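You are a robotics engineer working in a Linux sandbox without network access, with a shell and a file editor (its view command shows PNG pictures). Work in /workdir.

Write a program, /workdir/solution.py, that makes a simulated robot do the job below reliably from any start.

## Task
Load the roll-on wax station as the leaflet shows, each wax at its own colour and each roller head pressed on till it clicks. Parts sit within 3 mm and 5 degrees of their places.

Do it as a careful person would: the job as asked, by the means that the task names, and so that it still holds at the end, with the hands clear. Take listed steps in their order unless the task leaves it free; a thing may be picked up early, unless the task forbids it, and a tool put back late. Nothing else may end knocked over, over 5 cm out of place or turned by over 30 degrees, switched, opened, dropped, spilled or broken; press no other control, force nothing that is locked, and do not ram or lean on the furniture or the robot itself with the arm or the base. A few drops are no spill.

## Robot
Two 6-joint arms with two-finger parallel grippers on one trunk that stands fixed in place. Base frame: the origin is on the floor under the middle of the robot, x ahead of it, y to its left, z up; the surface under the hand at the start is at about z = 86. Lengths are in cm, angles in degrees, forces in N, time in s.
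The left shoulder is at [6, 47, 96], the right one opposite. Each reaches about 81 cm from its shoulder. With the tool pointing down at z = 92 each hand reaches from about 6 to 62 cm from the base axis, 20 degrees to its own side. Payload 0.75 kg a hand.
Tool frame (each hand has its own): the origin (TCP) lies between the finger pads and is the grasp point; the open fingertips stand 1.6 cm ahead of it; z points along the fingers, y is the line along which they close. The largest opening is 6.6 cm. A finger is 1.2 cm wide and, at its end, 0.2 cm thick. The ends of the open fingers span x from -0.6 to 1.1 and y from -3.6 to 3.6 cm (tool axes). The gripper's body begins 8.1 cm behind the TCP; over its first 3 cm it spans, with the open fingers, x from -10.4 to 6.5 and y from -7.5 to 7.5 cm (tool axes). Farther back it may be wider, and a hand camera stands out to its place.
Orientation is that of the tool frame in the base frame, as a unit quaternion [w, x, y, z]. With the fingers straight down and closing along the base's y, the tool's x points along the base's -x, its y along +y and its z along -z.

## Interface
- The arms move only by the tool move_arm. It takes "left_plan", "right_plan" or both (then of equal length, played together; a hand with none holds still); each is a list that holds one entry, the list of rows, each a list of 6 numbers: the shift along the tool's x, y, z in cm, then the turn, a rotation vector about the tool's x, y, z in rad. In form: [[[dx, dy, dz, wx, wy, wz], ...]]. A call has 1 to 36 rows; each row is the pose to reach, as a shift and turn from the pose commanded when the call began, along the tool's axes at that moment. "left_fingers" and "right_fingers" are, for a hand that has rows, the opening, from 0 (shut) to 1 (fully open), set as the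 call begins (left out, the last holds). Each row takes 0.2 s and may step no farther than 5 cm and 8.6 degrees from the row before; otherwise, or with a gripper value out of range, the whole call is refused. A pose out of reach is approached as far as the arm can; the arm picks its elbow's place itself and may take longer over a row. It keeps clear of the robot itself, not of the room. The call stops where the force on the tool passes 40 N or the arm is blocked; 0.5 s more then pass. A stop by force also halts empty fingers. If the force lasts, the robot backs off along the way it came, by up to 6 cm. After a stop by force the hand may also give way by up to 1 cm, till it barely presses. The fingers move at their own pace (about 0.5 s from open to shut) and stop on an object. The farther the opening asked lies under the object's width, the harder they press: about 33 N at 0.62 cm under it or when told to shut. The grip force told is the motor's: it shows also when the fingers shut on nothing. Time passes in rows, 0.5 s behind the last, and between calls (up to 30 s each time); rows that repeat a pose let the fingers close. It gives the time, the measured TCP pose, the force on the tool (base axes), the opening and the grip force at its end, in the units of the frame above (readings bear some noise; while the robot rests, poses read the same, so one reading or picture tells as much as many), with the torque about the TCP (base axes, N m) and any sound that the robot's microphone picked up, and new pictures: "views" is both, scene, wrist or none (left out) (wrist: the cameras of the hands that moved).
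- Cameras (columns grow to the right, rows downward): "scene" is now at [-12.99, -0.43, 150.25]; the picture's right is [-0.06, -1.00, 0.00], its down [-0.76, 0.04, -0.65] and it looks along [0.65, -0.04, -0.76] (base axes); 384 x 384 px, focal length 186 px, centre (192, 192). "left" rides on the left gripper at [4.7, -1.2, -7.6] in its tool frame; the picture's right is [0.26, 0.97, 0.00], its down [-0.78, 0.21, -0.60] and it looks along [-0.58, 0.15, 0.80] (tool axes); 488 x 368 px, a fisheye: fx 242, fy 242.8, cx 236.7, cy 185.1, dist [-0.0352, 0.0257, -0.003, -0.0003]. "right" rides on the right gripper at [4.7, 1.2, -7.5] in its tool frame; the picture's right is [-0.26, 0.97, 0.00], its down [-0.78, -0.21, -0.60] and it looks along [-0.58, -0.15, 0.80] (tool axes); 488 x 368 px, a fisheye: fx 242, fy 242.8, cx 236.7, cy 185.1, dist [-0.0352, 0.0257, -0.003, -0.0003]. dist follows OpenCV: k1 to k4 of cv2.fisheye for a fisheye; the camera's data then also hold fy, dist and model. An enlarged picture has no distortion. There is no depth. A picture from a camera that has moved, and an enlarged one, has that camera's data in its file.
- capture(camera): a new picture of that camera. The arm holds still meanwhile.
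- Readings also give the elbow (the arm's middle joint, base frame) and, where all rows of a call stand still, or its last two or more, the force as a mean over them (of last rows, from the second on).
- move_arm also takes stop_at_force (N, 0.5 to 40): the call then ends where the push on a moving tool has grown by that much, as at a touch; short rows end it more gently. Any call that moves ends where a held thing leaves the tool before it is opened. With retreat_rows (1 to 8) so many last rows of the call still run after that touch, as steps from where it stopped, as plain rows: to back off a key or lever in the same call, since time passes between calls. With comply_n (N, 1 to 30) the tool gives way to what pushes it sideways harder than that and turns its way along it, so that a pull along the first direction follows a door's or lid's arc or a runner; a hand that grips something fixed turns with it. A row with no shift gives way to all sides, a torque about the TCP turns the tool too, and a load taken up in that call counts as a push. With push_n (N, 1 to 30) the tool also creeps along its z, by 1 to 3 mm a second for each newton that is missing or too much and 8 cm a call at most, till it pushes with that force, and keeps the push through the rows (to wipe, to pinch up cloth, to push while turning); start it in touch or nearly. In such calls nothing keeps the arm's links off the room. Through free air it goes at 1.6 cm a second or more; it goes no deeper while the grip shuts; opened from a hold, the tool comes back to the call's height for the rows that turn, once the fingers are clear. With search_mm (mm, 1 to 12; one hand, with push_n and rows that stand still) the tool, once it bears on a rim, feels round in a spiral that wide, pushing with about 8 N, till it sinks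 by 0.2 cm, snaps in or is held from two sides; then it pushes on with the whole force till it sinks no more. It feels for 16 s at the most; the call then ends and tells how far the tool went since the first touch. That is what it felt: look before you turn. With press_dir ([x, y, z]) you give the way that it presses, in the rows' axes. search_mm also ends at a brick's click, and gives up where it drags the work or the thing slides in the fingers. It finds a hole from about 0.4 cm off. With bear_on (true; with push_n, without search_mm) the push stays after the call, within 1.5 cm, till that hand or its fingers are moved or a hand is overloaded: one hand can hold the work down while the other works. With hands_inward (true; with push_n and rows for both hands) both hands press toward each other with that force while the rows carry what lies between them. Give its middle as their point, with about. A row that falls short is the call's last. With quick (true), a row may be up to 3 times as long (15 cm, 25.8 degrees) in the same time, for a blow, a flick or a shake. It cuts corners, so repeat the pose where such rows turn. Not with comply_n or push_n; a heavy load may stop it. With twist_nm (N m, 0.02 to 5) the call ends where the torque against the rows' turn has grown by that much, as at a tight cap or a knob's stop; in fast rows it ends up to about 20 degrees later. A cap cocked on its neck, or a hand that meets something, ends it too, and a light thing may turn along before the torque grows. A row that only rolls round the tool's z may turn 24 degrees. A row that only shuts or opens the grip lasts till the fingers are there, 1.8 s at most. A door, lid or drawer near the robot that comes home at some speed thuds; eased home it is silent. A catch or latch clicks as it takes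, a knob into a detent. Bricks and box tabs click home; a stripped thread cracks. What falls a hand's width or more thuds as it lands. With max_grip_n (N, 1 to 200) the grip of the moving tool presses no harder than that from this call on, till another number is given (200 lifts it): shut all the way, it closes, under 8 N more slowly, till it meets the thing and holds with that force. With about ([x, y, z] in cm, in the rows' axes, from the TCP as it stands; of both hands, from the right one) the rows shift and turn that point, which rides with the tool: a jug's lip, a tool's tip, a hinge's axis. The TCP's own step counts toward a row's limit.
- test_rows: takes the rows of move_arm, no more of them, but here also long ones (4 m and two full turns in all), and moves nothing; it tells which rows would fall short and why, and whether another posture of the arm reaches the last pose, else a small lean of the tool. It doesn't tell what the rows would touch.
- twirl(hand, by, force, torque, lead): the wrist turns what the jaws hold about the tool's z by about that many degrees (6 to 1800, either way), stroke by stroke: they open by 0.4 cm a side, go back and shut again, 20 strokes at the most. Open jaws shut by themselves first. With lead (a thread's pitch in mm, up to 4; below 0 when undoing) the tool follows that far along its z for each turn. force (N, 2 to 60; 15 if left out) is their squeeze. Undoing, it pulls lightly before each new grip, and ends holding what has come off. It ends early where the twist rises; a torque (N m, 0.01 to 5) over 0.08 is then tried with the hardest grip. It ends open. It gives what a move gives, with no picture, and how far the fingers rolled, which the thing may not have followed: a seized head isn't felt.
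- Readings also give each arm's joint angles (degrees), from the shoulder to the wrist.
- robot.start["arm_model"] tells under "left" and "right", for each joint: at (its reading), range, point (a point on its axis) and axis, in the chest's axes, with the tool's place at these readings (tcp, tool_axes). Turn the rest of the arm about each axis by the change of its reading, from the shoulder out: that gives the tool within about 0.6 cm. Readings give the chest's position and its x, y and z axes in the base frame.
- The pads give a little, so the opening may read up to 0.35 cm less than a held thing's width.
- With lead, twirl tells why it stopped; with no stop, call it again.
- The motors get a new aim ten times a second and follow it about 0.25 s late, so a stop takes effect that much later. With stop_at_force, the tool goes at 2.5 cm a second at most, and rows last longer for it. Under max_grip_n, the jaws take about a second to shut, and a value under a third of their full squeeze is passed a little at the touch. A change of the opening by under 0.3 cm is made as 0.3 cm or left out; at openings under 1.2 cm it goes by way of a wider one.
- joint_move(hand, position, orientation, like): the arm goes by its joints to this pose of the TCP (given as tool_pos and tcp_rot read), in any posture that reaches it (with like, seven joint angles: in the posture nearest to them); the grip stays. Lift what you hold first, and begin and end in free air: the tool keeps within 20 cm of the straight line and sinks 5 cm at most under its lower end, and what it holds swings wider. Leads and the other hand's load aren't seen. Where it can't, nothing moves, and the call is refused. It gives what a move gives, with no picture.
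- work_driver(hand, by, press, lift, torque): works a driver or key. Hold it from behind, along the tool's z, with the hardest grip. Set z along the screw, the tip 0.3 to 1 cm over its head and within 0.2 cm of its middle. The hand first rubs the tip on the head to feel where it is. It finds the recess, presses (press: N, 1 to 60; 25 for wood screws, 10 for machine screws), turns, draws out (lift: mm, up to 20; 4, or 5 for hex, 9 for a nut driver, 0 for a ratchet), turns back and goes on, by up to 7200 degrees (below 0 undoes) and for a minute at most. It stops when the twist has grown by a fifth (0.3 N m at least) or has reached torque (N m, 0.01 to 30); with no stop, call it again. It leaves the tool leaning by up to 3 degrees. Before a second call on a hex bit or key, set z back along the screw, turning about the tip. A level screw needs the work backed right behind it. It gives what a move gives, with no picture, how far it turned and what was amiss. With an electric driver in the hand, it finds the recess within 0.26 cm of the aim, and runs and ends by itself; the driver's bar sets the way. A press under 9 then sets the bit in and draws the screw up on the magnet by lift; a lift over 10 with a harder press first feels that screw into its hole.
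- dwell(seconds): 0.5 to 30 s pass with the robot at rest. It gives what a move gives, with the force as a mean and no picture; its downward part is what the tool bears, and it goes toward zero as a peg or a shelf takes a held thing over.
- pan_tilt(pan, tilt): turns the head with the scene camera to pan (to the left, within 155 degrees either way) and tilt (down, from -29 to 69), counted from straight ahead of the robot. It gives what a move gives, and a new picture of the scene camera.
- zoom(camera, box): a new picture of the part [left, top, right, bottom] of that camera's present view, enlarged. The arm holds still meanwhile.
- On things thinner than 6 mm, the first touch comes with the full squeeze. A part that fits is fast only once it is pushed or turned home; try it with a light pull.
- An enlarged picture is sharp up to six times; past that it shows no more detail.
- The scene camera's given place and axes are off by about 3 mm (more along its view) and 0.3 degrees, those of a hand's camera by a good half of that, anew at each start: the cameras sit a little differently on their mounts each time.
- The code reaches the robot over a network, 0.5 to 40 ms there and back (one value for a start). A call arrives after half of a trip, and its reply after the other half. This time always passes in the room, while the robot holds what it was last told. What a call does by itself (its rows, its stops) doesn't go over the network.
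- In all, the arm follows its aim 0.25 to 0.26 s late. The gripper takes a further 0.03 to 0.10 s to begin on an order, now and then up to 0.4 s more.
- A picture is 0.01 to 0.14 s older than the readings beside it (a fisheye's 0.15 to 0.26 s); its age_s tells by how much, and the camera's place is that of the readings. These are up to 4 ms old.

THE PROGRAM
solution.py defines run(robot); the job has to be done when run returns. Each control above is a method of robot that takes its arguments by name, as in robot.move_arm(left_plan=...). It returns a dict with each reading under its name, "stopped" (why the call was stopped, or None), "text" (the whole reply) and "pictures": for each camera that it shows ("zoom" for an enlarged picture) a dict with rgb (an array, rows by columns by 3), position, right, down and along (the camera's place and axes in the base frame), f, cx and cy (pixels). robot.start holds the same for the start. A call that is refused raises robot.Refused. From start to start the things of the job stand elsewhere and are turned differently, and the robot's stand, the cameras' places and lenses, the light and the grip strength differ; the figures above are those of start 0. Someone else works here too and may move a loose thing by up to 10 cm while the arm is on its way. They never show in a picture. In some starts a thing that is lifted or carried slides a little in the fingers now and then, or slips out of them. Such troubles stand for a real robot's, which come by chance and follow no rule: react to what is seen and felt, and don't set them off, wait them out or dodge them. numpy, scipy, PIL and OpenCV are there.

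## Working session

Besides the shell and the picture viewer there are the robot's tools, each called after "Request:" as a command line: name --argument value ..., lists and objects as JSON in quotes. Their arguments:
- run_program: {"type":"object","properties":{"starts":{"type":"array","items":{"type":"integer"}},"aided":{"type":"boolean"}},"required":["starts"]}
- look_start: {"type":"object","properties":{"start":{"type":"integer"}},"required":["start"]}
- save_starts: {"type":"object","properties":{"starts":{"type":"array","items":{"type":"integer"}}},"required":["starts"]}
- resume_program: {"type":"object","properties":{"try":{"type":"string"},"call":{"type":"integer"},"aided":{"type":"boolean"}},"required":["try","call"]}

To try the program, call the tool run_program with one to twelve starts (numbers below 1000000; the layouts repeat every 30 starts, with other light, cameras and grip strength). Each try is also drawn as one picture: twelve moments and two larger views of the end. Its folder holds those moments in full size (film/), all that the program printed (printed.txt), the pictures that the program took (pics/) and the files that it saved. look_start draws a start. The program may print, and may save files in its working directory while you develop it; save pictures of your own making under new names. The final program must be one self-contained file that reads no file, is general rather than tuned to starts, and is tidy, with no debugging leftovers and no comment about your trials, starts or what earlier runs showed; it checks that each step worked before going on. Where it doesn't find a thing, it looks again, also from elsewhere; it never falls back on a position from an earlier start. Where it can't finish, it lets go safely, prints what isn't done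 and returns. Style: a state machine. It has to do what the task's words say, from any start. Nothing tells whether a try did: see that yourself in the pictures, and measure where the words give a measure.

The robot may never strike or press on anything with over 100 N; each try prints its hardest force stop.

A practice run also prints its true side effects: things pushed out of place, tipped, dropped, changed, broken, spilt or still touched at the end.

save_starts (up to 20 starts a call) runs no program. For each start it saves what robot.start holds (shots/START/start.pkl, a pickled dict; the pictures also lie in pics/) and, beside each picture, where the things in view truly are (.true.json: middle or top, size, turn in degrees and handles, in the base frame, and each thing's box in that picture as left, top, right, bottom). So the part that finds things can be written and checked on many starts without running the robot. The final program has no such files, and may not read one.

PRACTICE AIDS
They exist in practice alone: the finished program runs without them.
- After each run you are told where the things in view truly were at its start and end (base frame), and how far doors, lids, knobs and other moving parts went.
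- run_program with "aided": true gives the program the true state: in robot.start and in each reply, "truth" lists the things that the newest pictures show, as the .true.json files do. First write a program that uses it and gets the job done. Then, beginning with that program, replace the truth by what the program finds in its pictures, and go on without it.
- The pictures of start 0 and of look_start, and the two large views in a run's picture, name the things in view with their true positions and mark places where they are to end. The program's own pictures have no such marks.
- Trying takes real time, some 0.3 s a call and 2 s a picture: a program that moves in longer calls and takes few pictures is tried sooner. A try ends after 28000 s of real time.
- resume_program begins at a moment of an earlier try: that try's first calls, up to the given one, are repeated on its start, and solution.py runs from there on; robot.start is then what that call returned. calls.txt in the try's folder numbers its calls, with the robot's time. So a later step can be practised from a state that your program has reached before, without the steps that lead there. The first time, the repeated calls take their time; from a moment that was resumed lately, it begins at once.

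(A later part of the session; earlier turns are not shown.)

Request:
run_program --starts '[1]' --aided true

```text
start 1: the program ran to its end; ended at 287 s after 202 calls; force stops 0; side effects: none; picture: runs/011_start1/film.png
truly, at the start (base frame, cm): wax heater dock middle [42.1, 28.5, 87.7], turned -101.0 degrees; cartridge heater middle [46.0, 8.4, 91.3], turned -115.0 degrees; honey wax refill middle [39.0, -12.5, 92.0], turned -92.0 degrees; dust cover middle [32.9, -22.1, 87.7], turned -92.0 degrees; cartridge heater middle [45.9, -2.9, 91.3], turned -92.0 degrees; rose wax refill middle [39.7, 7.1, 92.0], turned -92.0 degrees; dust cover middle [39.2, -19.5, 87.7], turned 168.0 degrees; cartridge heater middle [45.5, -12.7, 91.3], turned -92.0 degrees; azulene wax refill middle [39.2, -5.0, 92.0], turned -141.0 degrees; dust cover middle [43.0, -24.7, 87.7], turned -7.0 degrees; yellow roller head middle [33.3, -2.5, 87.8], turned -92.0 degrees; pink roller head middle [32.9, -12.2, 87.8], turned -92.0 degrees; blue roller head middle [33.6, 7.3, 87.8], turned -92.0 degrees; waxing parts tray middle [39.7, -7.6, 86.4], turned -92.0 degrees; practice pad middle [59.5, 10.0, 87.1], turned -90.0 degrees; open clay mask tub middle [58.0, 32.0, 87.5], turned -90.0 degrees
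truly, at the end (base frame, cm): wax heater dock middle [42.1, 28.5, 87.7], turned -101.0 degrees; cartridge heater middle [41.6, 20.4, 92.3], turned -101.0 degrees; honey wax refill middle [39.0, -12.5, 92.0], turned -92.0 degrees; dust cover middle [32.9, -22.1, 87.7], turned -92.0 degrees; cartridge heater middle [45.9, -2.9, 91.3], turned -92.0 degrees; rose wax refill middle [40.1, 8.9, 89.2], turned -92.0 degrees; dust cover middle [41.6, 20.4, 101.1], turned 80.0 degrees; cartridge heater middle [45.5, -12.7, 91.3], turned -92.0 degrees; azulene wax refill middle [41.6, 20.4, 94.6], turned -101.0 degrees; dust cover middle [43.0, -24.7, 87.7], turned -7.0 degrees; yellow roller head middle [33.3, -2.5, 87.8], turned -92.0 degrees; pink roller head middle [32.9, -12.2, 87.8], turned -92.0 degrees; blue roller head middle [41.6, 20.4, 100.8], turned 79.0 degrees; wax station leaflet middle [38.7, 72.7, 99.3], turned -92.0 degrees
truly, parts that move: palettes drawer slides from 0 (shut) to 308 (open) mm: 0 at the start, 0 to 0 on the way, 0 at the end; bench scale tare button slides from 0 (shut) to 2 (open) mm: -0 at the start, -0 to -0 on the way, -0 at the end
2 look#27 right mis [.91 -.2 .16 -1.64 -.82 3.67] all [1292 1476] | cover [.01 -.01 -.01][-0 .1 .3] [224 236] | right [-.11 -0 .08][.3 .3 0] [148 183]
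225 gripped right w 5.54 F [-3.9 -2.3 2.6] 
232 look#28 right mis [.88 -.22 .32 -2.08 -.87 3.65] all [510 807] | right [-.04 .02 .03][.8 -.3 -.1] [50 93] | hold [-.05 -.03 -.01][.2 -.7 -0] [107 109]
234 down right w 5.54 F [.8 4 7.4] 
238 look#29 right mis [.71 .21 -.37 -1.44 -.16 3.2] all [670 930] | cover [-.02 -0 .02][-0 .1 .2] [187 189] | right [.01 .01 .1][-.4 .5 0] [101 135]
== cover left True [41.51 20.44 99.88] tilt 20.083945756435124
252 look#30 left mis [1.03 .58 -.71 -.81 2.53 -.07] all [675 868] | cover [.05 -.02 -0][-0 0 -.2] [182 182] | left [.04 .04 .05][.1 .1 0] [45 92]
253 look#31 left mis [1.07 .61 -.77 -.94 2.59 .01] all [669 837] | cover [0 0 0][-0 -0 -0] [168 169] | left [-.01 -0 .01][0 .1 -0] [46 92]
254 look#32 left mis [1.09 .56 -.56 -.96 2.38 .01] all [675 856] | cover [0 -.01 0][-0 -0 0] [174 174] | left [.05 .02 .05][.1 -0 -0] [43 92]
260 gripped left w 2.74 F [-3.7 7.4 1.2] 
267 look#33 left mis [.66 .83 -1.1 -.47 2.53 -.9] all [1340 2364] | azulene head [.01 -0 .01][0 -.2 .2] [127 273] | left [-.04 -.04 -.02][.1 -0 .1] [ 29 164] | hold [0 .03 .09][-.1 .2 .2] [153 171]
269 look#34 left mis [.65 .79 -.95 -.45 2.31 -.95] all [1349 2232] | azulene head [-.01 0 -.01][0 -.2 -.1] [ 97 255] | left [.01 .02 .05][-.1 -0 -.1] [ 38 163] | hold [.01 0 -.01][-.1 .1 -0] [156 171]
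  aligned 3 [0 .03 1.49 -.05 -.02 .11]
  plunge [.02 -.07 -.3 -.03 -.3 -.13] [2 -.5 5.6]
  down [.07 -.04 -1.13 -.23 -.3 -.2] [1.4 -.8 6.1]
276 look#35 left mis [.66 .86 -1.07 -.39 2.43 -1.02] all [1259 2071] | azulene head [.03 -.01 -.01][0 .1 .1] [ 12 177] | left [0 .02 -.01][.1 .1 -0] [ 36 144] | hold [.01 -.02 -.03][-0 .3 -.3] [164 168]
  seated [.07 -.03 -1.09 .18 -.23 -.05]
279 look#36 left mis [.72 .84 -.99 -.49 2.38 -.84] all [1569 2485] | cover [-.03 -.05 .03][-0 .1 .1] [222 240] | left [.03 -0 .02][0 -.1 .1] [ 79 184]
  after [.06 -.04 -1.09 -.1 -.02 .07]
dict_keys(['stopped', 'text', 'time_s', 'left_tool_pos', 'left_tcp_rot', 'left_contact_force', 'left_moment', 'left_grip_width', 'left_gripper_force', 'left_joint angles', 'left_elbow', 'right_tool_pos', 'right_tcp_rot', 'right_contact_force', 'right_moment', 'right_grip_width', 'right_gripper_force', 'right_joint angles', 'right_elbow', "left joints allow a turn about the tool's z of", 'chest position', 'chest axes', 'head pan, tilt', 'truth', 'pictures'])
```

```bash
cd /workdir; head -100 runs/011_start1/printed.txt | cut -c1-230
```

```text
scene [-.56 -.15 .12 .18 -.3 -.01] [2263 2516]
== heater left True [41.6 20.46 87.42] tilt 30.00039362346715
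14 first#0 left mis [1.09 1.08 -1.33 -.82 2.77 -.32] all [ 957 1249]
20 look#1 left mis [.63 1.44 -2.55 -.33 3.28 -1.38] all [1565 1894] | heater [.01 0 -.01][0 0 .1] [311 321] | left [-.38 .07 -.04][-.1 .4 -.2] [ 97 186]
25 gripped left w 3.64 F [17.7 -11 0] 
29 look#2 left mis [.65 .93 -1.19 -.29 2.5 -1.09] all [1065 1437] | left [-.06 -.13 .13][-.1 .5 -.2] [ 0 59] | hold [-.13 .03 -.02][.3 -.2 -.3] [262 319]
31 look#3 left mis [.77 .9 -1.16 -.42 2.57 -1.04] all [1136 1472] | left [.03 0 -.05][0 -.1 -.1] [ 4 59] | hold [-.01 0 .02][0 .1 0] [276 320]
  aligned 2 [.01 -.01 .37 -.02 -.11 .09]
  plunge [.01 .01 -.5 .14 .02 -.01] [1.7 -1.1 3.8]
  near [.06 .01 -1.28 .16 -.26 -.09] [.9 -1.2 3.9]
  down [.03 -.04 -2.03 -.05 -.22 -.02] [2 -.1 5]
37 look#4 left mis [.67 .83 -1.16 -.29 2.58 -1.01] all [1012 1364] | left [-.04 -.04 -.01][0 .1 .2] [ 6 59] | hold [.02 -0 -.02][.2 .1 -.1] [210 251]
  seated [-.01 -0 -1.99 .16 -.17 -.23]
40 look#5 left mis [.73 1.02 -1.14 -.48 2.43 -.95] all [1607 2194] | heater [-0 .01 -.04][.1 -.1 -.2] [247 293] | left [.04 .06 .11][0 -.1 -.1] [ 85 186]
  after [.01 0 -2.02 -.08 -.06 -.18]
== azulene refill right False [37.84 -1.95 86.4] tilt 19.997633864727476
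54 first#6 right mis [.55 -.64 .69 -.95 -.88 2.79] all [1087 1460]
58 look#7 right mis [.56 -.04 -.09 -.97 -.23 3.07] all [1485 1744] | azulene refill [.02 .03 -.01][-0 -.1 .4] [248 268] | right [-.06 .02 .17][.2 .4 .3] [ 79 147]
62 gripped right w 2.12 F [-6 -7.6 .1] 
66 look#8 right mis [.6 -.23 .28 -1.1 -.72 2.86] all [1498 1849] | right [-.01 -.04 .07][.2 -0 -.2] [126 185] | hold [.02 -.02 -.07][.5 0 -.1] [212 234]
69 down right w 2.12 F [2.2 1.8 7.7] 
73 look#9 right mis [.52 -.17 .27 -.93 -.72 2.78] all [1761 2082] | azulene refill [-0 .02 -0][.1 -0 .1] [271 282] | right [.02 -.03 .04][-.1 -.1 .1] [150 190]
== azulene refill left True [41.61 20.46 88.96] tilt 30.04807785895244
86 look#10 left mis [.84 .79 -1.12 -.5 2.72 -.64] all [1870 2228] | azulene refill [.01 -.01 -0][0 -0 -.5] [262 278] | left [.19 -.03 -.08][.1 0 .2] [ 86 140]
91 gripped left w 2.12 F [3 -1.3 6.3] 
96 look#11 left mis [.66 1.05 -1.32 -.45 2.6 -1.03] all [1027 1552] | heater [0 0 .02][.2 0 -.1] [145 181] | left [-.06 -0 .05][.1 -0 -0] [ 6 80] | hold [-.06 .01 -.01][-0 -.2 -1.2] [166 236]
98 look#12 left mis [.68 .98 -1.24 -.47 2.58 -.96] all [1020 1567] | heater [0 .01 .01][.1 -0 -0] [154 193] | left [0 -.03 -.02][-0 -0 .1] [ 4 79] | hold [-.01 .02 -0][.2 0 -.1] [166 239]
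  aligned 4 [.1 .08 .34 .26 -.23 .11]
  plunge [-.08 -.1 -.42 -.25 .18 .18] [9.6 -3.6 3.5]
  near [-.08 -.18 -7.27 -.4 -.09 .65] [1.6 -.8 4.3]
  down [-.03 -.19 -8.12 -.55 -.22 .44] [1.7 1.5 4]
108 look#13 left mis [.69 .84 -1.06 -.34 2.48 -1.14] all [1037 1636] | heater [.05 -.04 -.02][.2 0 .2] [161 219] | left [.02 -.04 -0][-0 .1 -.1] [11 82] | hold [.04 -.02 -.02][.1 .4 .1] [69 87]
  seated [.03 .01 -8.11 -0 -.01 .14]
112 look#14 left mis [.75 .88 -.95 -.62 2.32 -.83] all [1631 2479] | azulene refill [.01 .02 .08][-.2 .2 .7] [ 98 126] | left [-.01 .02 .04][-.1 -.2 .1] [ 76 188]
  after [.1 -.04 -8.14 .28 .16 .73]
== azulene head left False [34.24 5.55 86.4] tilt 19.998861657470883
122 look#15 left mis [.89 .7 -1.23 -.59 3.07 -.25] all [689 980] | azulene head [.04 .02 .01][-0 0 -0] [171 183] | left [-.06 .17 -.16][-.2 .1 .4] [ 83 142]
124 look#16 left mis [1.07 .52 -.91 -.86 2.73 .14] all [715 969] | azulene head [-.02 -0 .02][-0 -.1 -0] [171 183] | left [-0 .08 .03][.2 .2 .1] [ 98 144]
129 gripped left w 4.93 F [.5 -2.1 -.2] 
132 look#17 left mis [.95 .52 -.58 -.59 2.37 -.4] all [546 705] | left [.12 -.01 .1][-0 -.1 -.2] [27 70] | hold [-.07 .04 -.12][.3 .4 .2] [116 126]
134 down left w 4.93 F [.5 -2.2 4.8] 
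138 look#18 left mis [.99 .57 -.68 -.73 2.5 -.16] all [728 961] | azulene head [-.08 -.06 0][0 -0 -.1] [184 219] | left [.01 0 .01][0 .1 .1] [49 90]
== azulene head left True [41.49 20.38 99.4] tilt 29.9728987557416
147 look#19 left mis [.94 .72 -1.04 -.15 2.27 -.18] all [571 958] | azulene head [-0 .01 -.01][.1 0 .2] [151 175] | left [-.13 -.2 .03][.5 -.1 .3] [48 92]
148 look#20 left mis [.94 .32 -.18 -.1 1.7 -.32] all [526 886] | azulene head [-.06 -.08 -0][0 .1 -0] [124 149] | left [-.03 .06 .1][.2 0 0] [51 93]
154 gripped left w 2.12 F [-3 4.6 3] 
168 look#21 left mis [.61 .64 -.9 -.28 2.28 -1.21] all [1207 1683] | azulene refill [.02 -.01 .04][.1 -.1 .4] [64 84] | left [-.03 -.08 -.05][-.2 .1 -.1] [16 86] | hold [.04 .04 .04][.2 .1 -.6] [148 174]
170 look#22 left mis [.7 .65 -.83 -.45 2.27 -.95] all [1072 1697] | azulene refill [.02 -0 -.02][-.1 -0 -.1] [56 72] | left [.02 0 .01][0 -.1 .1] [13 86] | hold [-0 .01 .01][0 -.2 -.1] [150 174]
  aligned 4 [.02 -.05 .43 -.2 .09 .03]
  plunge [.05 .03 -.02 -.16 -.19 -.05] [2.1 -.4 6.7]
177 look#23 left mis [.66 .75 -.93 -.4 2.33 -1.11] all [1193 1714] | azulene refill [-.01 -.01 .02][0 -.2 -.1] [58 73] | left [-.01 .02 .03][.1 .1 -.1] [19 85] | hold [.01 0 -.02][-.1 .1 -.2] [148 174]
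  aligned 4 [-0 .02 .28 -.02 -.01 .13]
  plunge [.08 -0 -.06 -.23 -.38 -.09] [1.6 -.1 6.3]
185 look#24 left mis [.6 .65 -.84 -.29 2.23 -1.19] all [1127 1680] | azulene refill [0 -.01 0][-.1 -.1 -.2] [58 73] | left [-.01 -.03 -.01][-.1 .1 0] [20 86] | hold [-0 0 0][-0 -.1 -.2] [142 176]
  aligned 3 [-.03 .02 .52 -.08 0 -.23]
  plunge [.15 -.08 -.18 -.2 -.21 .5] [4.6 0 8.8]
  press [.1 -.05 -.22 -.06 -.39 -.12] [-1.3 1.4 4.9] lag [-.06 .4 .59 -.18 .15 .42] w 2.12 []
  press [.06 -.01 -.26 -.5 -.23 -0] [9 -2.4 12.6] lag [-.25 .57 .56 .25 .26 .05] w 2.12 []
  press [.06 -.01 -.29 -.71 -.1 .06] [-.5 1.6 9.3] lag [-.55 .75 .46 .93 .35 -.43] w 2.12 []
  press [-0 -.03 -.33 -.27 -0 .28] [-2.7 2.4 8.5] lag [-.61 .94 .44 1.15 .38 -.23] w 2.12 []
  press [-.01 -.03 -.37 -.04 -.15 .15] [.2 2.6 13.1] lag [-.55 1.14 .51 1.1 .38 .02] w 2.12 []
  press [0 -.04 -.37 -.04 -.15 .15] [-4.2 3.5 12.1] lag [-.48 1.32 .67 1.02 .32 .33] w 2.12 []
  press [.04 -.05 -.38 -.14 -.37 .22] [4.3 .3 18.1] lag [-.42 1.6 .67 1 .57 .51] w 2.12 []
  press [.05 -.05 -.37 -.15 -.41 .06] [1.9 -1.3 18.2] lag [-.36 1.85 .75 .97 .72 .57] w 2.12 []
  press [-0 -.04 -.48 -.14 -.3 -.14] [-3.8 2.8 15.7] lag [-.32 2.02 .7 1.02 .85 .37] w 2.12 []
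  press [-0 -.04 -.48 -.14 -.3 -.14] [.7 -.4 19.4] lag [-.27 2.23 .81 1.03 .82 .28] w 2.12 []
  press [.01 -.03 -.84 -.09 .33 -.31] [-2.1 1.3 16.4] lag [-.37 1.86 1 1.27 .52 -.06] w 2.12 []
  press [.04 -.05 -.92 -.17 .3 -.13] [7.5 -.8 25.5] lag [-.46 1.61 1.54 1.49 -.05 -.05] w 2.12 []
  press [.04 -.07 -.92 -.2 .03 .11] [7.7 -1.6 27.3] lag [-.48 1.64 1.86 1.64 -.27 .15] w 2.12 []
  press [.02 -.05 -.93 -.23 -.28 .2] [10.2 -3.7 28.3] lag [-.46 1.92 1.81 1.75 -.07 .26] w 2.12 []
  press [.03 -.05 -.91 -.27 -.41 .31] [9.8 -2.8 29.2] lag [-.43 2.3 1.68 1.84 .29 .43] w 2.12 []
  press [-.02 -.03 -.93 -.27 -.41 .31] [-2.7 .6 23.7] lag [-.39 2.77 1.35 1.95 .75 .54] w 2.12 []
  press [-.05 -0 -.97 -.24 -.28 .2] [-8.6 3.2 23.4] lag [-.39 3.2 1.05 2.08 1.03 .58] w 2.12 []
  press [-.03 -.02 -.99 -.22 -.16 -0] [-11.1 5.4 25.1] lag [-.42 3.44 1.04 2.22 1.01 .52] w 2.12 []
Jz [-0 -43.4 -32.74 -9.25 -1.95 -0] {}
204 look#25 left mis [.71 .68 -.84 -.49 2.28 -.9] all [1141 1685] | azulene refill [-.01 0 0][-0 -0 .6] [26 28] | left [.01 .02 -.02][0 -.2 .1] [24 85] | hold [-.02 -0 -.03][-.2 -.1 -.1] [107 175]
  seated [-.01 -.02 -.88 -.39 -.19 -.34]
207 look#26 left mis [.67 .79 -.94 -.47 2.37 -.98] all [1517 2447] | azulene head [.01 -.04 -.01][-.3 -.2 -1] [186 258] | left [-0 .01 .04][.1 0 -.1] [ 63 188]
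  after [.05 -0 -.84 -1.52 .62 178.98]
== cover right False [34.24 5.55 86.4] tilt 19.998602553394864
222 look#27 right mis [.91 -.2 .16 -1.64 -.82 3.67] all [1292 1476] | cover [.01 -.01 -.01][-0 .1 .3] [224 236] | right [-.11 -0 .08][.3 .3 0] [148 183]
225 gripped right w 5.54 F [-3.9 -2.3 2.6] 
232 look#28 right mis [.88 -.22 .32 -2.08 -.87 3.65] all [510 807] | right [-.04 .02 .03][.8 -.3 -.1] [50 93] | hold [-.05 -.03 -.01][.2 -.7 -0] [107 109]
234 down right w 5.54 F [.8 4 7.4] 
238 look#29 right mis [.71 .21 -.37 -1.44 -.16 3.2] all [670 930] | cover [-.02 -0 .02][-0 .1 .2] [187 189] | right [.01 .01 .1][-.4 .5 0] [101 135]
== cover left True [41.51 20.44 99.88] tilt 20.083945756435124
252 look#30 left mis [1.03 .58 -.71 -.81 2.53 -.07] all [675 868] | cover [.05 -.02 -0][-0 0 -.2] [182 182] | left [.04 .04 .05][.1 .1 0] [45 92]
253 look#31 left mis [1.07 .61 -.77 -.94 2.59 .01] all [669 837] | cover [0 0 0][-0 -0 -0] [168 169] | left [-.01 -0 .01][0 .1 -0] [46 92]
254 look#32 left mis [1.09 .56 -.56 -.96 2.38 .01] all [675 856] | cover [0 -.01 0][-0 -0 0] [174 174] | left [.05 .02 .05][.1 -0 -0] [43 92]
260 gripped left w 2.74 F [-3.7 7.4 1.2] 
267 look#33 left mis [.66 .83 -1.1 -.47 2.53 -.9] all [1340 2364] | azulene head [.01 -0 .01][0 -.2 .2] [127 273] | left [-.04 -.04 -.02][.1 -0 .1] [ 29 164] | hold [0 .03 .09][-.1 .2 .2] [153 171]
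269 look#34 left mis [.65 .79 -.95 -.45 2.31 -.95] all [1349 2232] | azulene head [-.01 0 -.01][0 -.2 -.1] [ 97 255] | left [.01 .02 .05][-.1 -0 -.1] [ 38 163] | hold [.01 0 -.01][-.1 .1 -0] [156 171]
  aligned 3 [0 .03 1.49 -.05 -.02 .11]
  plunge [.02 -.07 -.3 -.03 -.3 -.13] [2 -.5 5.6]
  down [.07 -.04 -1.13 -.23 -.3 -.2] [1.4 -.8 6.1]
276 look#35 left mis [.66 .86 -1.07 -.39 2.43 -1.02] all [1259 2071] | azulene head [.03 -.01 -.01][0 .1 .1] [ 12 177] | left [0 .02 -.01][.1 .1 -0] [ 36 144] | hold [.01 -.02 -.03][-0 .3 -.3] [164 168]
  seated [.07 -.03 -1.09 .18 -.23 -.05]
279 look#36 left mis [.72 .84 -.99 -.49 2.38 -.84] all [1569 2485] | cover [-.03 -.05 .03][-0 .1 .1] [222 240] | left [.03 -0 .02][0 -.1 .1] [ 79 184]
  after [.06 -.04 -1.09 -.1 -.02 .07]
dict_keys(['stopped', 'text', 'time_s', 'left_tool_pos', 'left_tcp_rot', 'left_contact_force', 'left_moment', 'left_grip_width', 'left_gripper_force', 'left_joint angles', 'left_elbow', 'right_tool_pos', 'right_tcp_rot', 'right_co
```

```bash
cd /workdir; ls; ls dev runs; wc -l dev/*.py; cat mk.sh
```

```text
__pycache__
dev
layouts.py
mk.sh
pics
runs
shots
solution.py
start0
tools.py
v
dev:
P.pkl
a_geom.py
b_parts.py
base0.py
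c_vision.py
d_kin.py
dbg.py
e_arm.py
exp_common.py
f_plan.py
grip0.py
h_job.py
p1.py
p2.py
t1.py
t2.py
t3.pkl
t3.py
t4.pkl
t4.py
t5.py
t6.py
t7.py
t8.py
t9.py
x1.py
x2.py
x3.py

runs:
002_start1
003_start0
004_start0
005_start0
006_start0
007_start3
008_start3
008_start5
009_start5
010_start3
011_start1
  183 dev/a_geom.py
   68 dev/b_parts.py
   31 dev/base0.py
  215 dev/c_vision.py
   63 dev/d_kin.py
   43 dev/dbg.py
  135 dev/e_arm.py
   21 dev/exp_common.py
  196 dev/f_plan.py
    6 dev/grip0.py
  164 dev/h_job.py
   24 dev/p1.py
    9 dev/p2.py
   18 dev/t1.py
   10 dev/t2.py
   31 dev/t3.py
   79 dev/t4.py
   16 dev/t5.py
    8 dev/t6.py
   17 dev/t7.py
   27 dev/t8.py
    9 dev/t9.py
   34 dev/x1.py
   12 dev/x2.py
   50 dev/x3.py
 1469 total
#!/bin/sh
# usage: mk.sh files...   (concatenates dev pieces into solution.py)
cd /workdir/dev; cat "$@" | grep -v '^from tools import' > ../solution.py; python3 -m py_compile ../solution.py
```

```bash
cd /workdir/dev; cat a_geom.py b_parts.py
```

```text
from collections import namedtuple
from itertools import product

import cv2
import numpy as np
from scipy.spatial import ConvexHull
from scipy.spatial.transform import Rotation

# ---------------------------------------------------------------- geometry (cm, degrees)

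UP = np.array([0.0, 0.0, 1.0])


def rot(axis, degrees):
    return Rotation.from_euler(axis, degrees, degrees=True).as_matrix()


def pose(R=np.eye(3), p=(0, 0, 0)):
    T = np.eye(4)
    T[:3, :3], T[:3, 3] = R, p
    return T


def shift(x=0.0, y=0.0, z=0.0):
    return pose(p=(x, y, z))


def tool_down(position, heading, tilt):
    """A tool pose with the fingers down, tilted toward the heading."""
    return pose(rot("z", heading) @ rot("y", 180 - tilt), position)


def inv(T):
    return pose(T[:3, :3].T, -T[:3, :3].T @ T[:3, 3])


def apply(T, points):
    return np.asarray(points) @ T[:3, :3].T + T[:3, 3]


def to_vector(T):
    """Shift (cm) and turn (rad) of a pose."""
    return np.r_[T[:3, 3], Rotation.from_matrix(T[:3, :3]).as_rotvec()]


def from_vector(v):
    return pose(Rotation.from_rotvec(v[3:]).as_matrix(), v[:3])


def gap(A, B):
    """Distance (cm) and angle (degrees) between two poses."""
    v = to_vector(inv(A) @ B)
    return np.linalg.norm(v[:3]), np.degrees(np.linalg.norm(v[3:]))


def unit(v):
    return v / np.maximum(np.linalg.norm(v, axis=-1, keepdims=True), 1e-9)


def spread(x, y, z, rx, ry, rz):
    """Standard deviations of a pose, given in cm and degrees."""
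    return np.r_[x, y, z, np.radians([rx, ry, rz])]


def ramp(value, low, high):
    return np.clip((value - low) / (high - low), 0.0, 1.0)


class Hull:
    """A convex solid. To an eye outside, it hides what lies behind it, as if it were larger by margin."""

    def __init__(self, corners, margin=-0.03):
        self.corners, self.margin = np.array(corners, float), margin
        self.planes = np.unique(ConvexHull(self.corners).equations.round(5), axis=0)
        self.centre = (self.corners.min(0) + self.corners.max(0)) / 2
        self.radius = np.linalg.norm(self.corners - self.centre, axis=1).max()

    def distance(self, points):
        """Distance to the farthest face plane; below zero inside."""
        return (points @ self.planes[:, :3].T + self.planes[:, 3]).max(-1)

    def hides(self, eye, points):
        hidden = np.zeros(len(points), bool)
        rays = points - eye
        near = np.linalg.norm(np.cross(unit(rays), self.centre - eye), axis=1) < self.radius + 0.5
        if near.any():
            start = self.planes[:, :3] @ eye + self.planes[:, 3] - self.margin
            slope = rays[near] @ self.planes[:, :3].T
            slope[np.abs(slope) < 1e-9] = 1e-9
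            cut = -start / slope
            enter = np.where(slope < 0, cut, 0.0).max(1)
            leave = np.where(slope > 0, cut, 1.0).min(1)
            hidden[near] = (enter < leave) & (start.max() > 0)
        return hidden

    def edges(self, eye):
        """Points, tangents and outward directions along its outline, which is darker than the rest."""
        rays = unit(self.corners - eye)
        ahead = unit(self.centre - eye)
        across = unit(np.cross(ahead, [0.0, 1.0, 0.0]))
        flat = rays @ np.c_[across, np.cross(ahead, across)] / (rays @ ahead)[:, None]
        loop = self.corners[ConvexHull(flat).vertices]
        groups = []
        for a, b in zip(loop, np.roll(loop, 1, 0)):
            points = np.linspace(a, b, int(np.linalg.norm(b - a) / 0.08) + 2)[1:-1]
            points = points[points[:, 2] > -1.5]
            groups.append((points, np.tile(unit(b - a), (len(points), 1)), unit(points - self.centre), "dark"))
        return groups


def box(xs, ys, zs):
    return [(x, y, z) for x in xs for y in ys for z in zs]


def outline(a, b, r, step):
    """Points and outward normals along a rounded rectangle of half sizes a, b."""
    points, normals = [], []
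    arcs = max(2, int(round(1.57 * r / step)))
    for k, (sx, sy) in enumerate([(1, 1), (-1, 1), (-1, -1), (1, -1)]):
        corner = np.array([sx * (a - r), sy * (b - r)])
        for turn in (k + (np.arange(arcs) + 0.5) / arcs) * np.pi / 2:
            normal = np.array([np.cos(turn), np.sin(turn)])
            points.append(corner + r * normal)
            normals.append(normal)
        normal = np.array([np.cos((k + 1) * np.pi / 2), np.sin((k + 1) * np.pi / 2)])
        length = 2 * ((a, b)[k % 2] - r)
        count = int(round(length / step))
        for along in (np.arange(count) + 0.5) / max(count, 1) * length:
            points.append(corner + r * normal + along * np.array([-normal[1], normal[0]]))
            normals.append(normal)
    return np.array(points), np.array(normals)


class Prism:
    """A rounded box along its own z. Its edges are named by the cue that falls off across them.

    rim: the cue of its outline; top: the cue round its top face, where that is seen.
    A prism without height is a print or the mouth of a hole, and has only its top edge.
    """

    def __init__(self, size, r, zs, rim=None, top=None, at=np.eye(4), step=0.3, opaque=True):
        self.half, self.r, self.zs = np.array(size) / 2, r, zs
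        self.rim, self.top, self.at, self.step, self.opaque = rim, top, at, step, opaque
        self.ring, self.normals = outline(*self.half, r, step)
        self.hull = None
        if zs[1] > zs[0]:
            turns = np.radians([0, 22.5, 45, 67.5, 90])
            quarter = self.half - r + r * np.c_[np.cos(turns), np.sin(turns)]
            self.hull = Hull(apply(at, [(sx * x, sy * y, z) for x, y in quarter
                                        for sx in (1, -1) for sy in (1, -1) for z in zs]))

    def hides(self, eye, points):
        return self.hull.hides(eye, points) if self.hull and self.opaque else np.zeros(len(points), bool)

    def edges(self, eye):
        """Points, tangents, outward directions and cues of the edges that face the eye."""
        eye = apply(inv(self.at), eye)
        side = np.c_[self.normals, np.zeros(len(self.ring))]
        side_seen = ((eye[:2] - self.ring) * self.normals).sum(1) > 0
        tangent = np.cross(UP, side)
        groups = []
        for z, sign in ((self.zs[1], 1), (self.zs[0], -1)):
            points = np.c_[self.ring, np.full(len(self.ring), z)]
            cap_seen = (eye[2] - z) * sign > 0
            if sign > 0 and cap_seen and self.top:
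                groups.append((points, tangent, side, self.top))
            elif self.rim:
                on = side_seen != cap_seen
                groups.append((points[on], tangent[on], side[on] + sign * UP, self.rim))
        if self.rim:
            count = max(2, int((self.zs[1] - self.zs[0]) / self.step))
            heights = self.zs[0] + (np.arange(count) + 0.5) / count * (self.zs[1] - self.zs[0])
            for signs in np.array([(1, 1), (-1, 1), (-1, -1), (1, -1)]):
                corner = signs * (self.half - self.r)
                toward = eye[:2] - corner
                opening = np.arccos(min(1.0, self.r / np.linalg.norm(toward)))
                for turn in np.arctan2(toward[1], toward[0]) + np.array([opening, -opening]):
                    normal = np.array([np.cos(turn), np.sin(turn)])
                    if (normal * signs >= 0).all():
                        points = np.c_[np.tile(corner + self.r * normal, (count, 1)), heights]
                        groups.append((points, np.tile(UP, (count, 1)), np.tile([*normal, 0], (count, 1)), self.rim))
        R = self.at[:3, :3]
        return [(apply(self.at, p), t @ R.T, o @ R.T, cue) for p, t, o, cue in groups if len(p)]


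# ---------------------------------------------------------------- shapes
# A part's frame: origin in the middle of its underside, x along its width, z up.

COLOURS = ("honey", "rose", "azulene")
ROLLER_WIDTH = {"honey": 4.0, "rose": 2.4, "azulene": 1.2}
BAY_PITCH, BAY_Y = 8.0, 1.0
TABLE, TRAY_FLOOR = 86.0, 86.4
SIZES = {"dock": (25.5, 10.7, 3.4), "tray": (41.0, 20.5, 0.9), "heater": (6.5, 3.7, 9.8),
         "refill": (5.0, 2.2, 11.2), "head": (5.0, 2.2, 2.8), "cover": (5.6, 2.8, 2.6)}


def dock_shape(_):
    shape = [Prism((25.5, 10.7), 1.6, (0, 3.4), rim="green", step=0.5)]
    for k, colour in enumerate(COLOURS):
        x = (k - 1) * BAY_PITCH
        shape.append(Prism((6.66, 3.88), 0.9, (3.4, 3.4), top="hole", at=shift(x, BAY_Y)))
        shape.append(Prism((5.8, 2.0), 0.02, (3.4, 3.4), top=colour, at=shift(x, -3.1)))
    return shape


def tray_shape(_):
    return [Prism((41.0, 20.5), 1.5, (0, 0.8), rim="dark", step=0.8, opaque=False)]


def heater_shape(_):
    return [Prism((6.5, 3.7), 0.83, (0, 9.8), rim="any", top="white"),
            Prism((5.1, 2.3), 0.45, (9.8, 9.8), top="hole")]


def refill_shape(colour):
    return [Prism((4.97, 2.18), 0.5, (0, 10.35), rim=colour),
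            Prism((4.2, 1.5), 0.32, (10.35, 11.18), rim="white")]


def head_shape(colour):
    width = ROLLER_WIDTH[colour]
    across = rot("y", 90)
    ears = [Prism((1.8, 1.6), 0.2, (x - 0.15, x + 0.15), rim=colour, at=pose(across, (0, 0, 1.9)), step=0.2)
            for x in (-width / 2 - 0.21, width / 2 + 0.21)]
    roller = Prism((1.18, 1.18), 0.589, (-width / 2, width / 2), rim="white", at=pose(across, (0, 0, 2.12)), step=0.2)
    return [Prism((4.98, 2.17), 0.5, (0, 1.57), rim=colour, step=0.2), roller] + ears


def cover_shape(_):
    return [Prism((5.62, 2.82), 0.67, (0, 2.55), rim="faint", top="clear", step=0.2, opaque=False)]


SHAPES = {"dock": dock_shape, "tray": tray_shape, "heater": heater_shape,
          "refill": refill_shape, "head": head_shape, "cover": cover_shape}
PAD = np.array([0.4, 0.0, 1.1])       # where the fingers touch, in the tool's frame


def finger_corners(side, opening, whole=True):
    """A finger in the tool's frame, from sections (z, span in x, span in y beyond the opening)."""
    sections = [(1.52, (-0.1, 0.87), (-0.03, 0.15)), (-3.7, (-1.89, 1.92), (0.45, 2.4))]
    if whole:
        sections += [(-5.2, (-2.7, 2.9), (0.5, 2.6)), (-7.6, (-2.0, 2.0), (0.5, 2.6))]
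    return [(x, side * (opening / 2 + y), z) for z, xs, ys in sections for x in xs for y in ys]


def housing_corners(camera_y):
    """The gripper's rail, its two camera housings and its motor, in the tool's frame."""
    return [box((-2.0, 2.2), (-7.5, 7.5), (-9.9, -7.4)),
            box((2.0, 6.5), (camera_y - 1.0, camera_y + 1.0), (-9.2, -6.9)),
            [(x, y, z) for x, z in ((-10.4, -9.6), (-3.5, -12.5), (-11.8, -12.6), (-4.0, -14.6)) for y in (-2.6, 2.6)],
            box((-4.0, 3.0), (-3.5, 3.5), (-23.0, -9.0))]
```

```bash
cd /workdir/dev; cat c_vision.py d_kin.py
```

```text
# ---------------------------------------------------------------- fitting models to pictures

HUES = {"honey": (41, 9, 16), "rose": (337, 14, 24), "azulene": (211, 14, 24)}   # hue, full and last distance


class Frame:
    """A pose, relative to a parent frame, with the shape that sits there."""

    def __init__(self, T, shape=(), parent=None, name=""):
        self.T, self.shape, self.parent, self.name = T, shape, parent, name

    @property
    def world(self):
        return self.T if self.parent is None else self.parent.world @ self.T

    def rides_on(self, other):
        return self is other or (self.parent is not None and self.parent.rides_on(other))

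    def attach(self, parent):
        world = self.world
        self.parent, self.T = parent, world if parent is None else inv(parent.world) @ world

    def hides(self, eye, points):
        back = inv(self.world)
        eye, points = apply(back, eye), apply(back, points)
        hidden = np.zeros(len(points), bool)
        for solid in self.shape:
            hidden |= solid.hides(eye, points)
        return hidden


class View:
    """A picture, the frame of its camera, and the cue maps drawn from it."""

    def __init__(self, picture, camera):
        self.camera = camera
        self.rgb = cv2.GaussianBlur(picture["rgb"].astype(np.float32), (0, 0), 0.8)
        self.size = np.array(self.rgb.shape[1::-1])
        self.f = np.array([picture["f"], picture.get("fy", picture["f"])])
        self.middle = np.array([picture["cx"], picture["cy"]]) - 0.5
        self.dist = picture.get("dist")
        self.maps = {}

    def project(self, points):
        """Pixels of points that are given in the camera's frame."""
        if self.dist is None:
            return points[..., :2] / np.maximum(points[..., 2:], 0.5) * self.f + self.middle
        radius = np.maximum(np.linalg.norm(points[..., :2], axis=-1, keepdims=True), 1e-9)
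        angle = np.minimum(np.arctan2(radius, points[..., 2:]), 1.6)
        bent = angle * (1 + sum(k * angle ** (2 * n + 2) for n, k in enumerate(self.dist)))
        return points[..., :2] / radius * bent * self.f + self.middle

    def pixels(self, points):
        return self.project(apply(inv(self.camera.world), points))

    def inside(self, pixels, border=3):
        ok = ((pixels > border) & (pixels < self.size - 1 - border)).all(-1)
        if self.dist is not None:
            ok &= np.linalg.norm(pixels - self.middle, axis=-1) < 225
        return ok

    def cue(self, name, blur=0):
        """A map that is higher, by about 1, on the inner side of edges of that kind."""
        if (name, blur) not in self.maps:
            self.maps[name, blur] = cv2.GaussianBlur(self.cue(name), (0, 0), blur) if blur else self.draw_cue(name)
        return self.maps[name, blur]

    def draw_cue(self, name):
        r, g, b = np.moveaxis(self.rgb, 2, 0)
        if name in HUES:
            hue, saturation, value = np.moveaxis(cv2.cvtColor(self.rgb / 255, cv2.COLOR_RGB2HSV), 2, 0)
            middle, full, last = HUES[name]
            off = np.abs((hue - middle + 180) % 360 - 180)
            cue = (1 - ramp(off, full, last)) * ramp(saturation, 0.2, 0.38) * ramp(value, 0.15, 0.3)
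        elif name == "green":
            cue = ramp(g - (r + b) / 2 - np.maximum(r - b, 0) / 2, 1, 12)
        else:
            gain = {"white": 1 / 30, "hole": -1 / 30, "dark": -1 / 50, "clear": 1 / 20, "any": 1 / 30, "faint": 1 / 20}
            cue = self.rgb.min(2) * gain[name]
        return cue.astype(np.float32)


def look_up(image, pixels):
    flat = pixels.reshape(-1, pixels.shape[-2], 2).astype(np.float32)
    values = cv2.remap(image, flat, None, cv2.INTER_LINEAR, borderMode=cv2.BORDER_REPLICATE)
    return values.reshape(pixels.shape[:-1] + image.shape[2:])


class Edges:
    """The model edges of some bodies that one view should show."""

    def __init__(self, view, bodies, blockers):
        self.view = view
        camera = view.camera.world
        eye = camera[:3, 3]
        rows = [(np.zeros((0, 3)),) * 3 + (np.zeros(0, str), np.zeros(0, int))]
        for k, body in enumerate(bodies):
            T = body.world
            for solid in body.shape:
                for p, t, o, cue in solid.edges(apply(inv(T), eye)):
                    rows.append((apply(T, p), t @ T[:3, :3].T, o @ T[:3, :3].T, np.full(len(p), cue), np.full(len(p), k)))
        points, tangents, outward, cues, owners = (np.concatenate(column) for column in zip(*rows))
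        seen = view.inside(view.pixels(points)) & ((points - eye) @ camera[:3, 2] > 1.0)
        for blocker in blockers:
            test = seen.copy()
            if len(blocker.shape) == 1 and blocker in bodies:
                test &= owners != bodies.index(blocker)
            seen[test] = ~blocker.hides(eye, points[test])
        pixels = view.pixels(points)
        along = unit(view.pixels(points + 0.02 * tangents) - pixels)
        normals = np.c_[-along[:, 1], along[:, 0]]
        normals *= np.sign(((view.pixels(points + 0.02 * outward) - pixels) * normals).sum(1))[:, None]
        self.bodies, self.points, self.cues, self.owners = bodies, points[seen], cues[seen], owners[seen]
        self.pixels, self.normals = pixels[seen], normals[seen]
        self.scale = view.f[0] / np.linalg.norm(self.points - eye, axis=1)

    def __len__(self):
        return len(self.points)

    def jacobian(self, frames):
        """How the pixels move with a small shift and turn of each of the frames."""
        slopes = np.stack([(self.view.pixels(self.points + 0.01 * e) - self.pixels) / 0.01 for e in np.eye(3)], -1)
        blocks = []
        for frame in frames:
            sign = np.array([body.rides_on(frame) for body in self.bodies], float)[self.owners]
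            sign -= self.view.camera.rides_on(frame)
            T = frame.world
            axes, arms = T[:3, :3].T, self.points - T[:3, 3]
            motion = np.concatenate([np.broadcast_to(axes, (len(self), 3, 3)), np.cross(axes, arms[:, None])], 1)
            blocks.append(sign[:, None, None] * slopes @ motion.transpose(0, 2, 1))
        return np.concatenate(blocks, 2)

    def contrast(self, pixels, reach):
        """How well edges at these pixels (..., n, 2) would fit, from what lies reach pixels to their sides."""
        score = np.zeros(pixels.shape[:-1], np.float32)
        for cue in set(self.cues):
            on = self.cues == cue
            image, step = self.view.cue(cue, round(reach / 2, 1)), reach * self.normals[on]
            fall = look_up(image, pixels[..., on, :] - step) - look_up(image, pixels[..., on, :] + step)
            score[..., on] = 0.4 * np.minimum(np.abs(fall), 1) if cue in ("any", "faint") else np.clip(fall, -0.3, 1)
        return score * self.view.inside(pixels, 0)

    def candidates(self, reach):
        """Offsets along the normals at which the picture has a fitting edge, and their worth."""
        offsets = np.arange(-reach - 3, reach + 4.0)
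        lines = self.pixels[:, None] + offsets[:, None] * self.normals[:, None]
        aside = 1.2 * np.c_[-self.normals[:, 1], self.normals[:, 0]][:, None]
        colour = sum(look_up(self.view.rgb, lines + k * aside) for k in (-1, 0, 1)) / 3
        slope = np.linalg.norm(colour[:, 2:] - colour[:, :-2], axis=2) / 2
        before, peak, after = slope[:, 1:-3], slope[:, 2:-2], slope[:, 3:-1]
        worth = peak ** 2 / (peak ** 2 + 4.0 ** 2) * (peak > before) * (peak >= after) * self.view.inside(lines[:, 3:-3], 1)
        for cue in set(self.cues):
            on = self.cues == cue
            profile = look_up(self.view.cue(cue), lines[on])
            fall = profile[:, :-6] - profile[:, 6:]
            worth[on] *= 0.5 if cue in ("any", "faint") else 0.03 + ramp(fall, 0.05, 0.6)
        exact = offsets[3:-3] + 0.5 * np.clip((after - before) / np.maximum(2 * peak - before - after, 1e-6), -1, 1)
        best = np.argsort(-worth, axis=1)[:, :4]
        return np.take_along_axis(exact, best, 1), np.take_along_axis(worth, best, 1)


def sweep(views, bodies, blockers, frame, sigma, reaches=(6, 3), count=1500):
    """Moves a frame to the pose nearby at which the edges meet most contrast. Returns the mean contrast."""
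    random, score = np.random.default_rng(0), 0.0
    edges = [e for e in (Edges(view, bodies, blockers) for view in views) if len(e)]
    if not edges:
        return score
    slopes = [e.jacobian([frame]).astype(np.float32) for e in edges]
    trials = np.vstack([np.zeros(6), random.normal(size=(count, 6)) * sigma])
    for reach in [reaches[0]] + list(reaches) + [reaches[-1]]:
        scores = sum(e.contrast(e.pixels + (J @ trials.T).transpose(2, 0, 1), reach).sum(1) for e, J in zip(edges, slopes))
        scores = scores / sum(map(len, edges))
        order = np.argsort(-scores + 0.002 * ((trials / sigma) ** 2).sum(1))[:count // 30]
        best, score = trials[order], scores[order[0]]
        noise = random.multivariate_normal(np.zeros(6), 0.3 * np.cov(best.T) + np.diag(0.03 * sigma) ** 2, count // 2)
        trials = np.vstack([best, best[(len(best) * random.random(len(noise)) ** 2).astype(int)] + noise])
    frame.T = frame.T @ from_vector(best[0])
    return score


def refine(views, bodies, blockers, priors, reaches=(8, 5, 3)):
    """Fits frames to the edges in the views. priors maps each frame to its expected pose and spread.

    Returns, for each body, how many of its edge points were found and how many should show.
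    """
    frames = list(priors)
    stiffness = np.concatenate([priors[f][1] for f in frames]) ** -2.0
    tally = {}
    for reach in reaches:
        edges = [e for e in (Edges(view, bodies, blockers) for view in views) if len(e)]
        tally = {body: np.zeros(2) for body in bodies}
        if not edges:
            break
        J = np.concatenate([np.einsum("ni,nij->nj", e.normals, e.jacobian(frames)) for e in edges])
        offsets, worth = (np.concatenate(column) for column in zip(*[e.candidates(reach + 2) for e in edges]))
        noise = np.concatenate([np.hypot(0.45, 0.025 * e.scale) for e in edges])
        away = np.concatenate([to_vector(inv(priors[f][0]) @ f.T) for f in frames])
        step = np.zeros(len(away))
        for width in reach * np.array([0.6, 0.5, 0.4, 0.3, 0.25, 0.2, 0.2]):
            miss = offsets - (J @ step)[:, None]
            share = worth * np.exp(-0.5 * (miss / np.hypot(width, noise)[:, None]) ** 2)
            share /= share.sum(1, keepdims=True) + 0.15
            weight = share.sum(1) / noise ** 2 / 4
            normal = (J.T * weight) @ J + np.diag(stiffness)
            step += np.linalg.solve(normal, J.T @ ((share * miss).sum(1) / noise ** 2 / 4) - stiffness * (away + step))
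        variance = np.diag(np.linalg.inv(normal))
        for k, frame in enumerate(frames):
            frame.T = frame.T @ from_vector(step[6 * k:6 * k + 6])
            frame.doubt = np.sqrt(variance[6 * k:6 * k + 6])
        owners = np.concatenate([e.owners for e in edges])
        found = (worth * (np.abs(miss) < 2.2 * noise[:, None])).max(1) > 0.2
        tally = {body: np.array([found[owners == k].sum(), (owners == k).sum()]) for k, body in enumerate(bodies)}
    return tally


# ---------------------------------------------------------------- the arm's linkage
# Joint angles: swivel, upper arm from upright, elbow, forearm roll, wrist pitch, tool roll.

UPPER_ARM, FOREARM, WRIST_TO_TCP, UPPER_ARM_BEND = 30.59, 30.0, 19.98, 11.31
LONGEST_SPAN = 58.3
JOINT_LOW = np.array([-110, -70, 20, -110, 18, -168.0])
JOINT_HIGH = np.array([110, 65, 165, 110, 121, 168.0])


def turn(axis, degrees):
    """Turns about y or z, for any array of angles."""
    c, s = np.cos(np.radians(degrees)), np.sin(np.radians(degrees))
    i, j = (2, 0) if axis == "y" else (0, 1)
    R = np.tile(np.eye(3), np.shape(c) + (1, 1))
    R[..., i, i], R[..., i, j], R[..., j, i], R[..., j, j] = c, -s, s, c
    return R


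def linkage(shoulder, q):
    """The tool's pose for joint angles (..., 6), and the axis and a point of each joint."""
    q = np.moveaxis(q, -1, 0)
    swivel = turn("z", q[0])
    elbow = shoulder + UPPER_ARM * (swivel @ turn("y", q[1] + UPPER_ARM_BEND))[..., 2]
    forearm = swivel @ turn("y", q[1] + q[2]) @ turn("z", q[3])
    wrist = elbow + FOREARM * forearm[..., 2]
    T = np.tile(np.eye(4), q.shape[1:] + (1, 1))
    T[..., :3, :3] = forearm @ turn("y", q[4]) @ turn("z", q[5])
    T[..., :3, 3] = wrist + WRIST_TO_TCP * T[..., :3, 2]
    axes = [swivel[..., 2], swivel[..., 1], swivel[..., 1], forearm[..., 2], forearm[..., 1], T[..., :3, 2]]
    return T, axes, [shoulder, shoulder, elbow, wrist, wrist, wrist]


def wrist_offset(shoulder, T):
    return T[..., :3, 3] - WRIST_TO_TCP * T[..., :3, 2] - shoulder


def joints_for(shoulder, T):
    """Joint angles for tool poses (..., 4, 4), with the elbow up and the wrist bent down."""
    def angle(cosine):
        return np.degrees(np.arccos(np.clip(cosine, -1, 1)))

    def bearing(y, x):
        return np.degrees(np.arctan2(y, x))
    reach = wrist_offset(shoulder, T)
    span = np.linalg.norm(reach, axis=-1)
    rise = angle((span ** 2 + UPPER_ARM ** 2 - FOREARM ** 2) / (2 * UPPER_ARM * span))
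    q0 = bearing(reach[..., 1], reach[..., 0])
    q1 = angle(reach[..., 2] / span) - rise - UPPER_ARM_BEND
    q2 = angle((span ** 2 - UPPER_ARM ** 2 - FOREARM ** 2) / (2 * UPPER_ARM * FOREARM)) + UPPER_ARM_BEND
    W = np.swapaxes(turn("z", q0) @ turn("y", q1 + q2), -1, -2) @ T[..., :3, :3]
    return np.stack([q0, q1, q2, bearing(W[..., 1, 2], W[..., 0, 2]), angle(W[..., 2, 2]),
                     bearing(W[..., 2, 1], -W[..., 2, 0])], -1)


def strain(shoulder, T):
    """How awkward tool poses are for the arm; infinite out of its reach."""
    q = joints_for(shoulder, T)
    span = np.linalg.norm(wrist_offset(shoulder, T), axis=-1)
    slack = np.minimum(q - JOINT_LOW, JOINT_HIGH - q).min(-1)
    cost = 2 * ramp(span, 50, LONGEST_SPAN) ** 2 + 2 * ramp(-slack, -20, 0) ** 2 + 0.3 * (q[..., 5] / 150) ** 2
    return np.where((span < LONGEST_SPAN) & (slack > 0), cost, np.inf)
```

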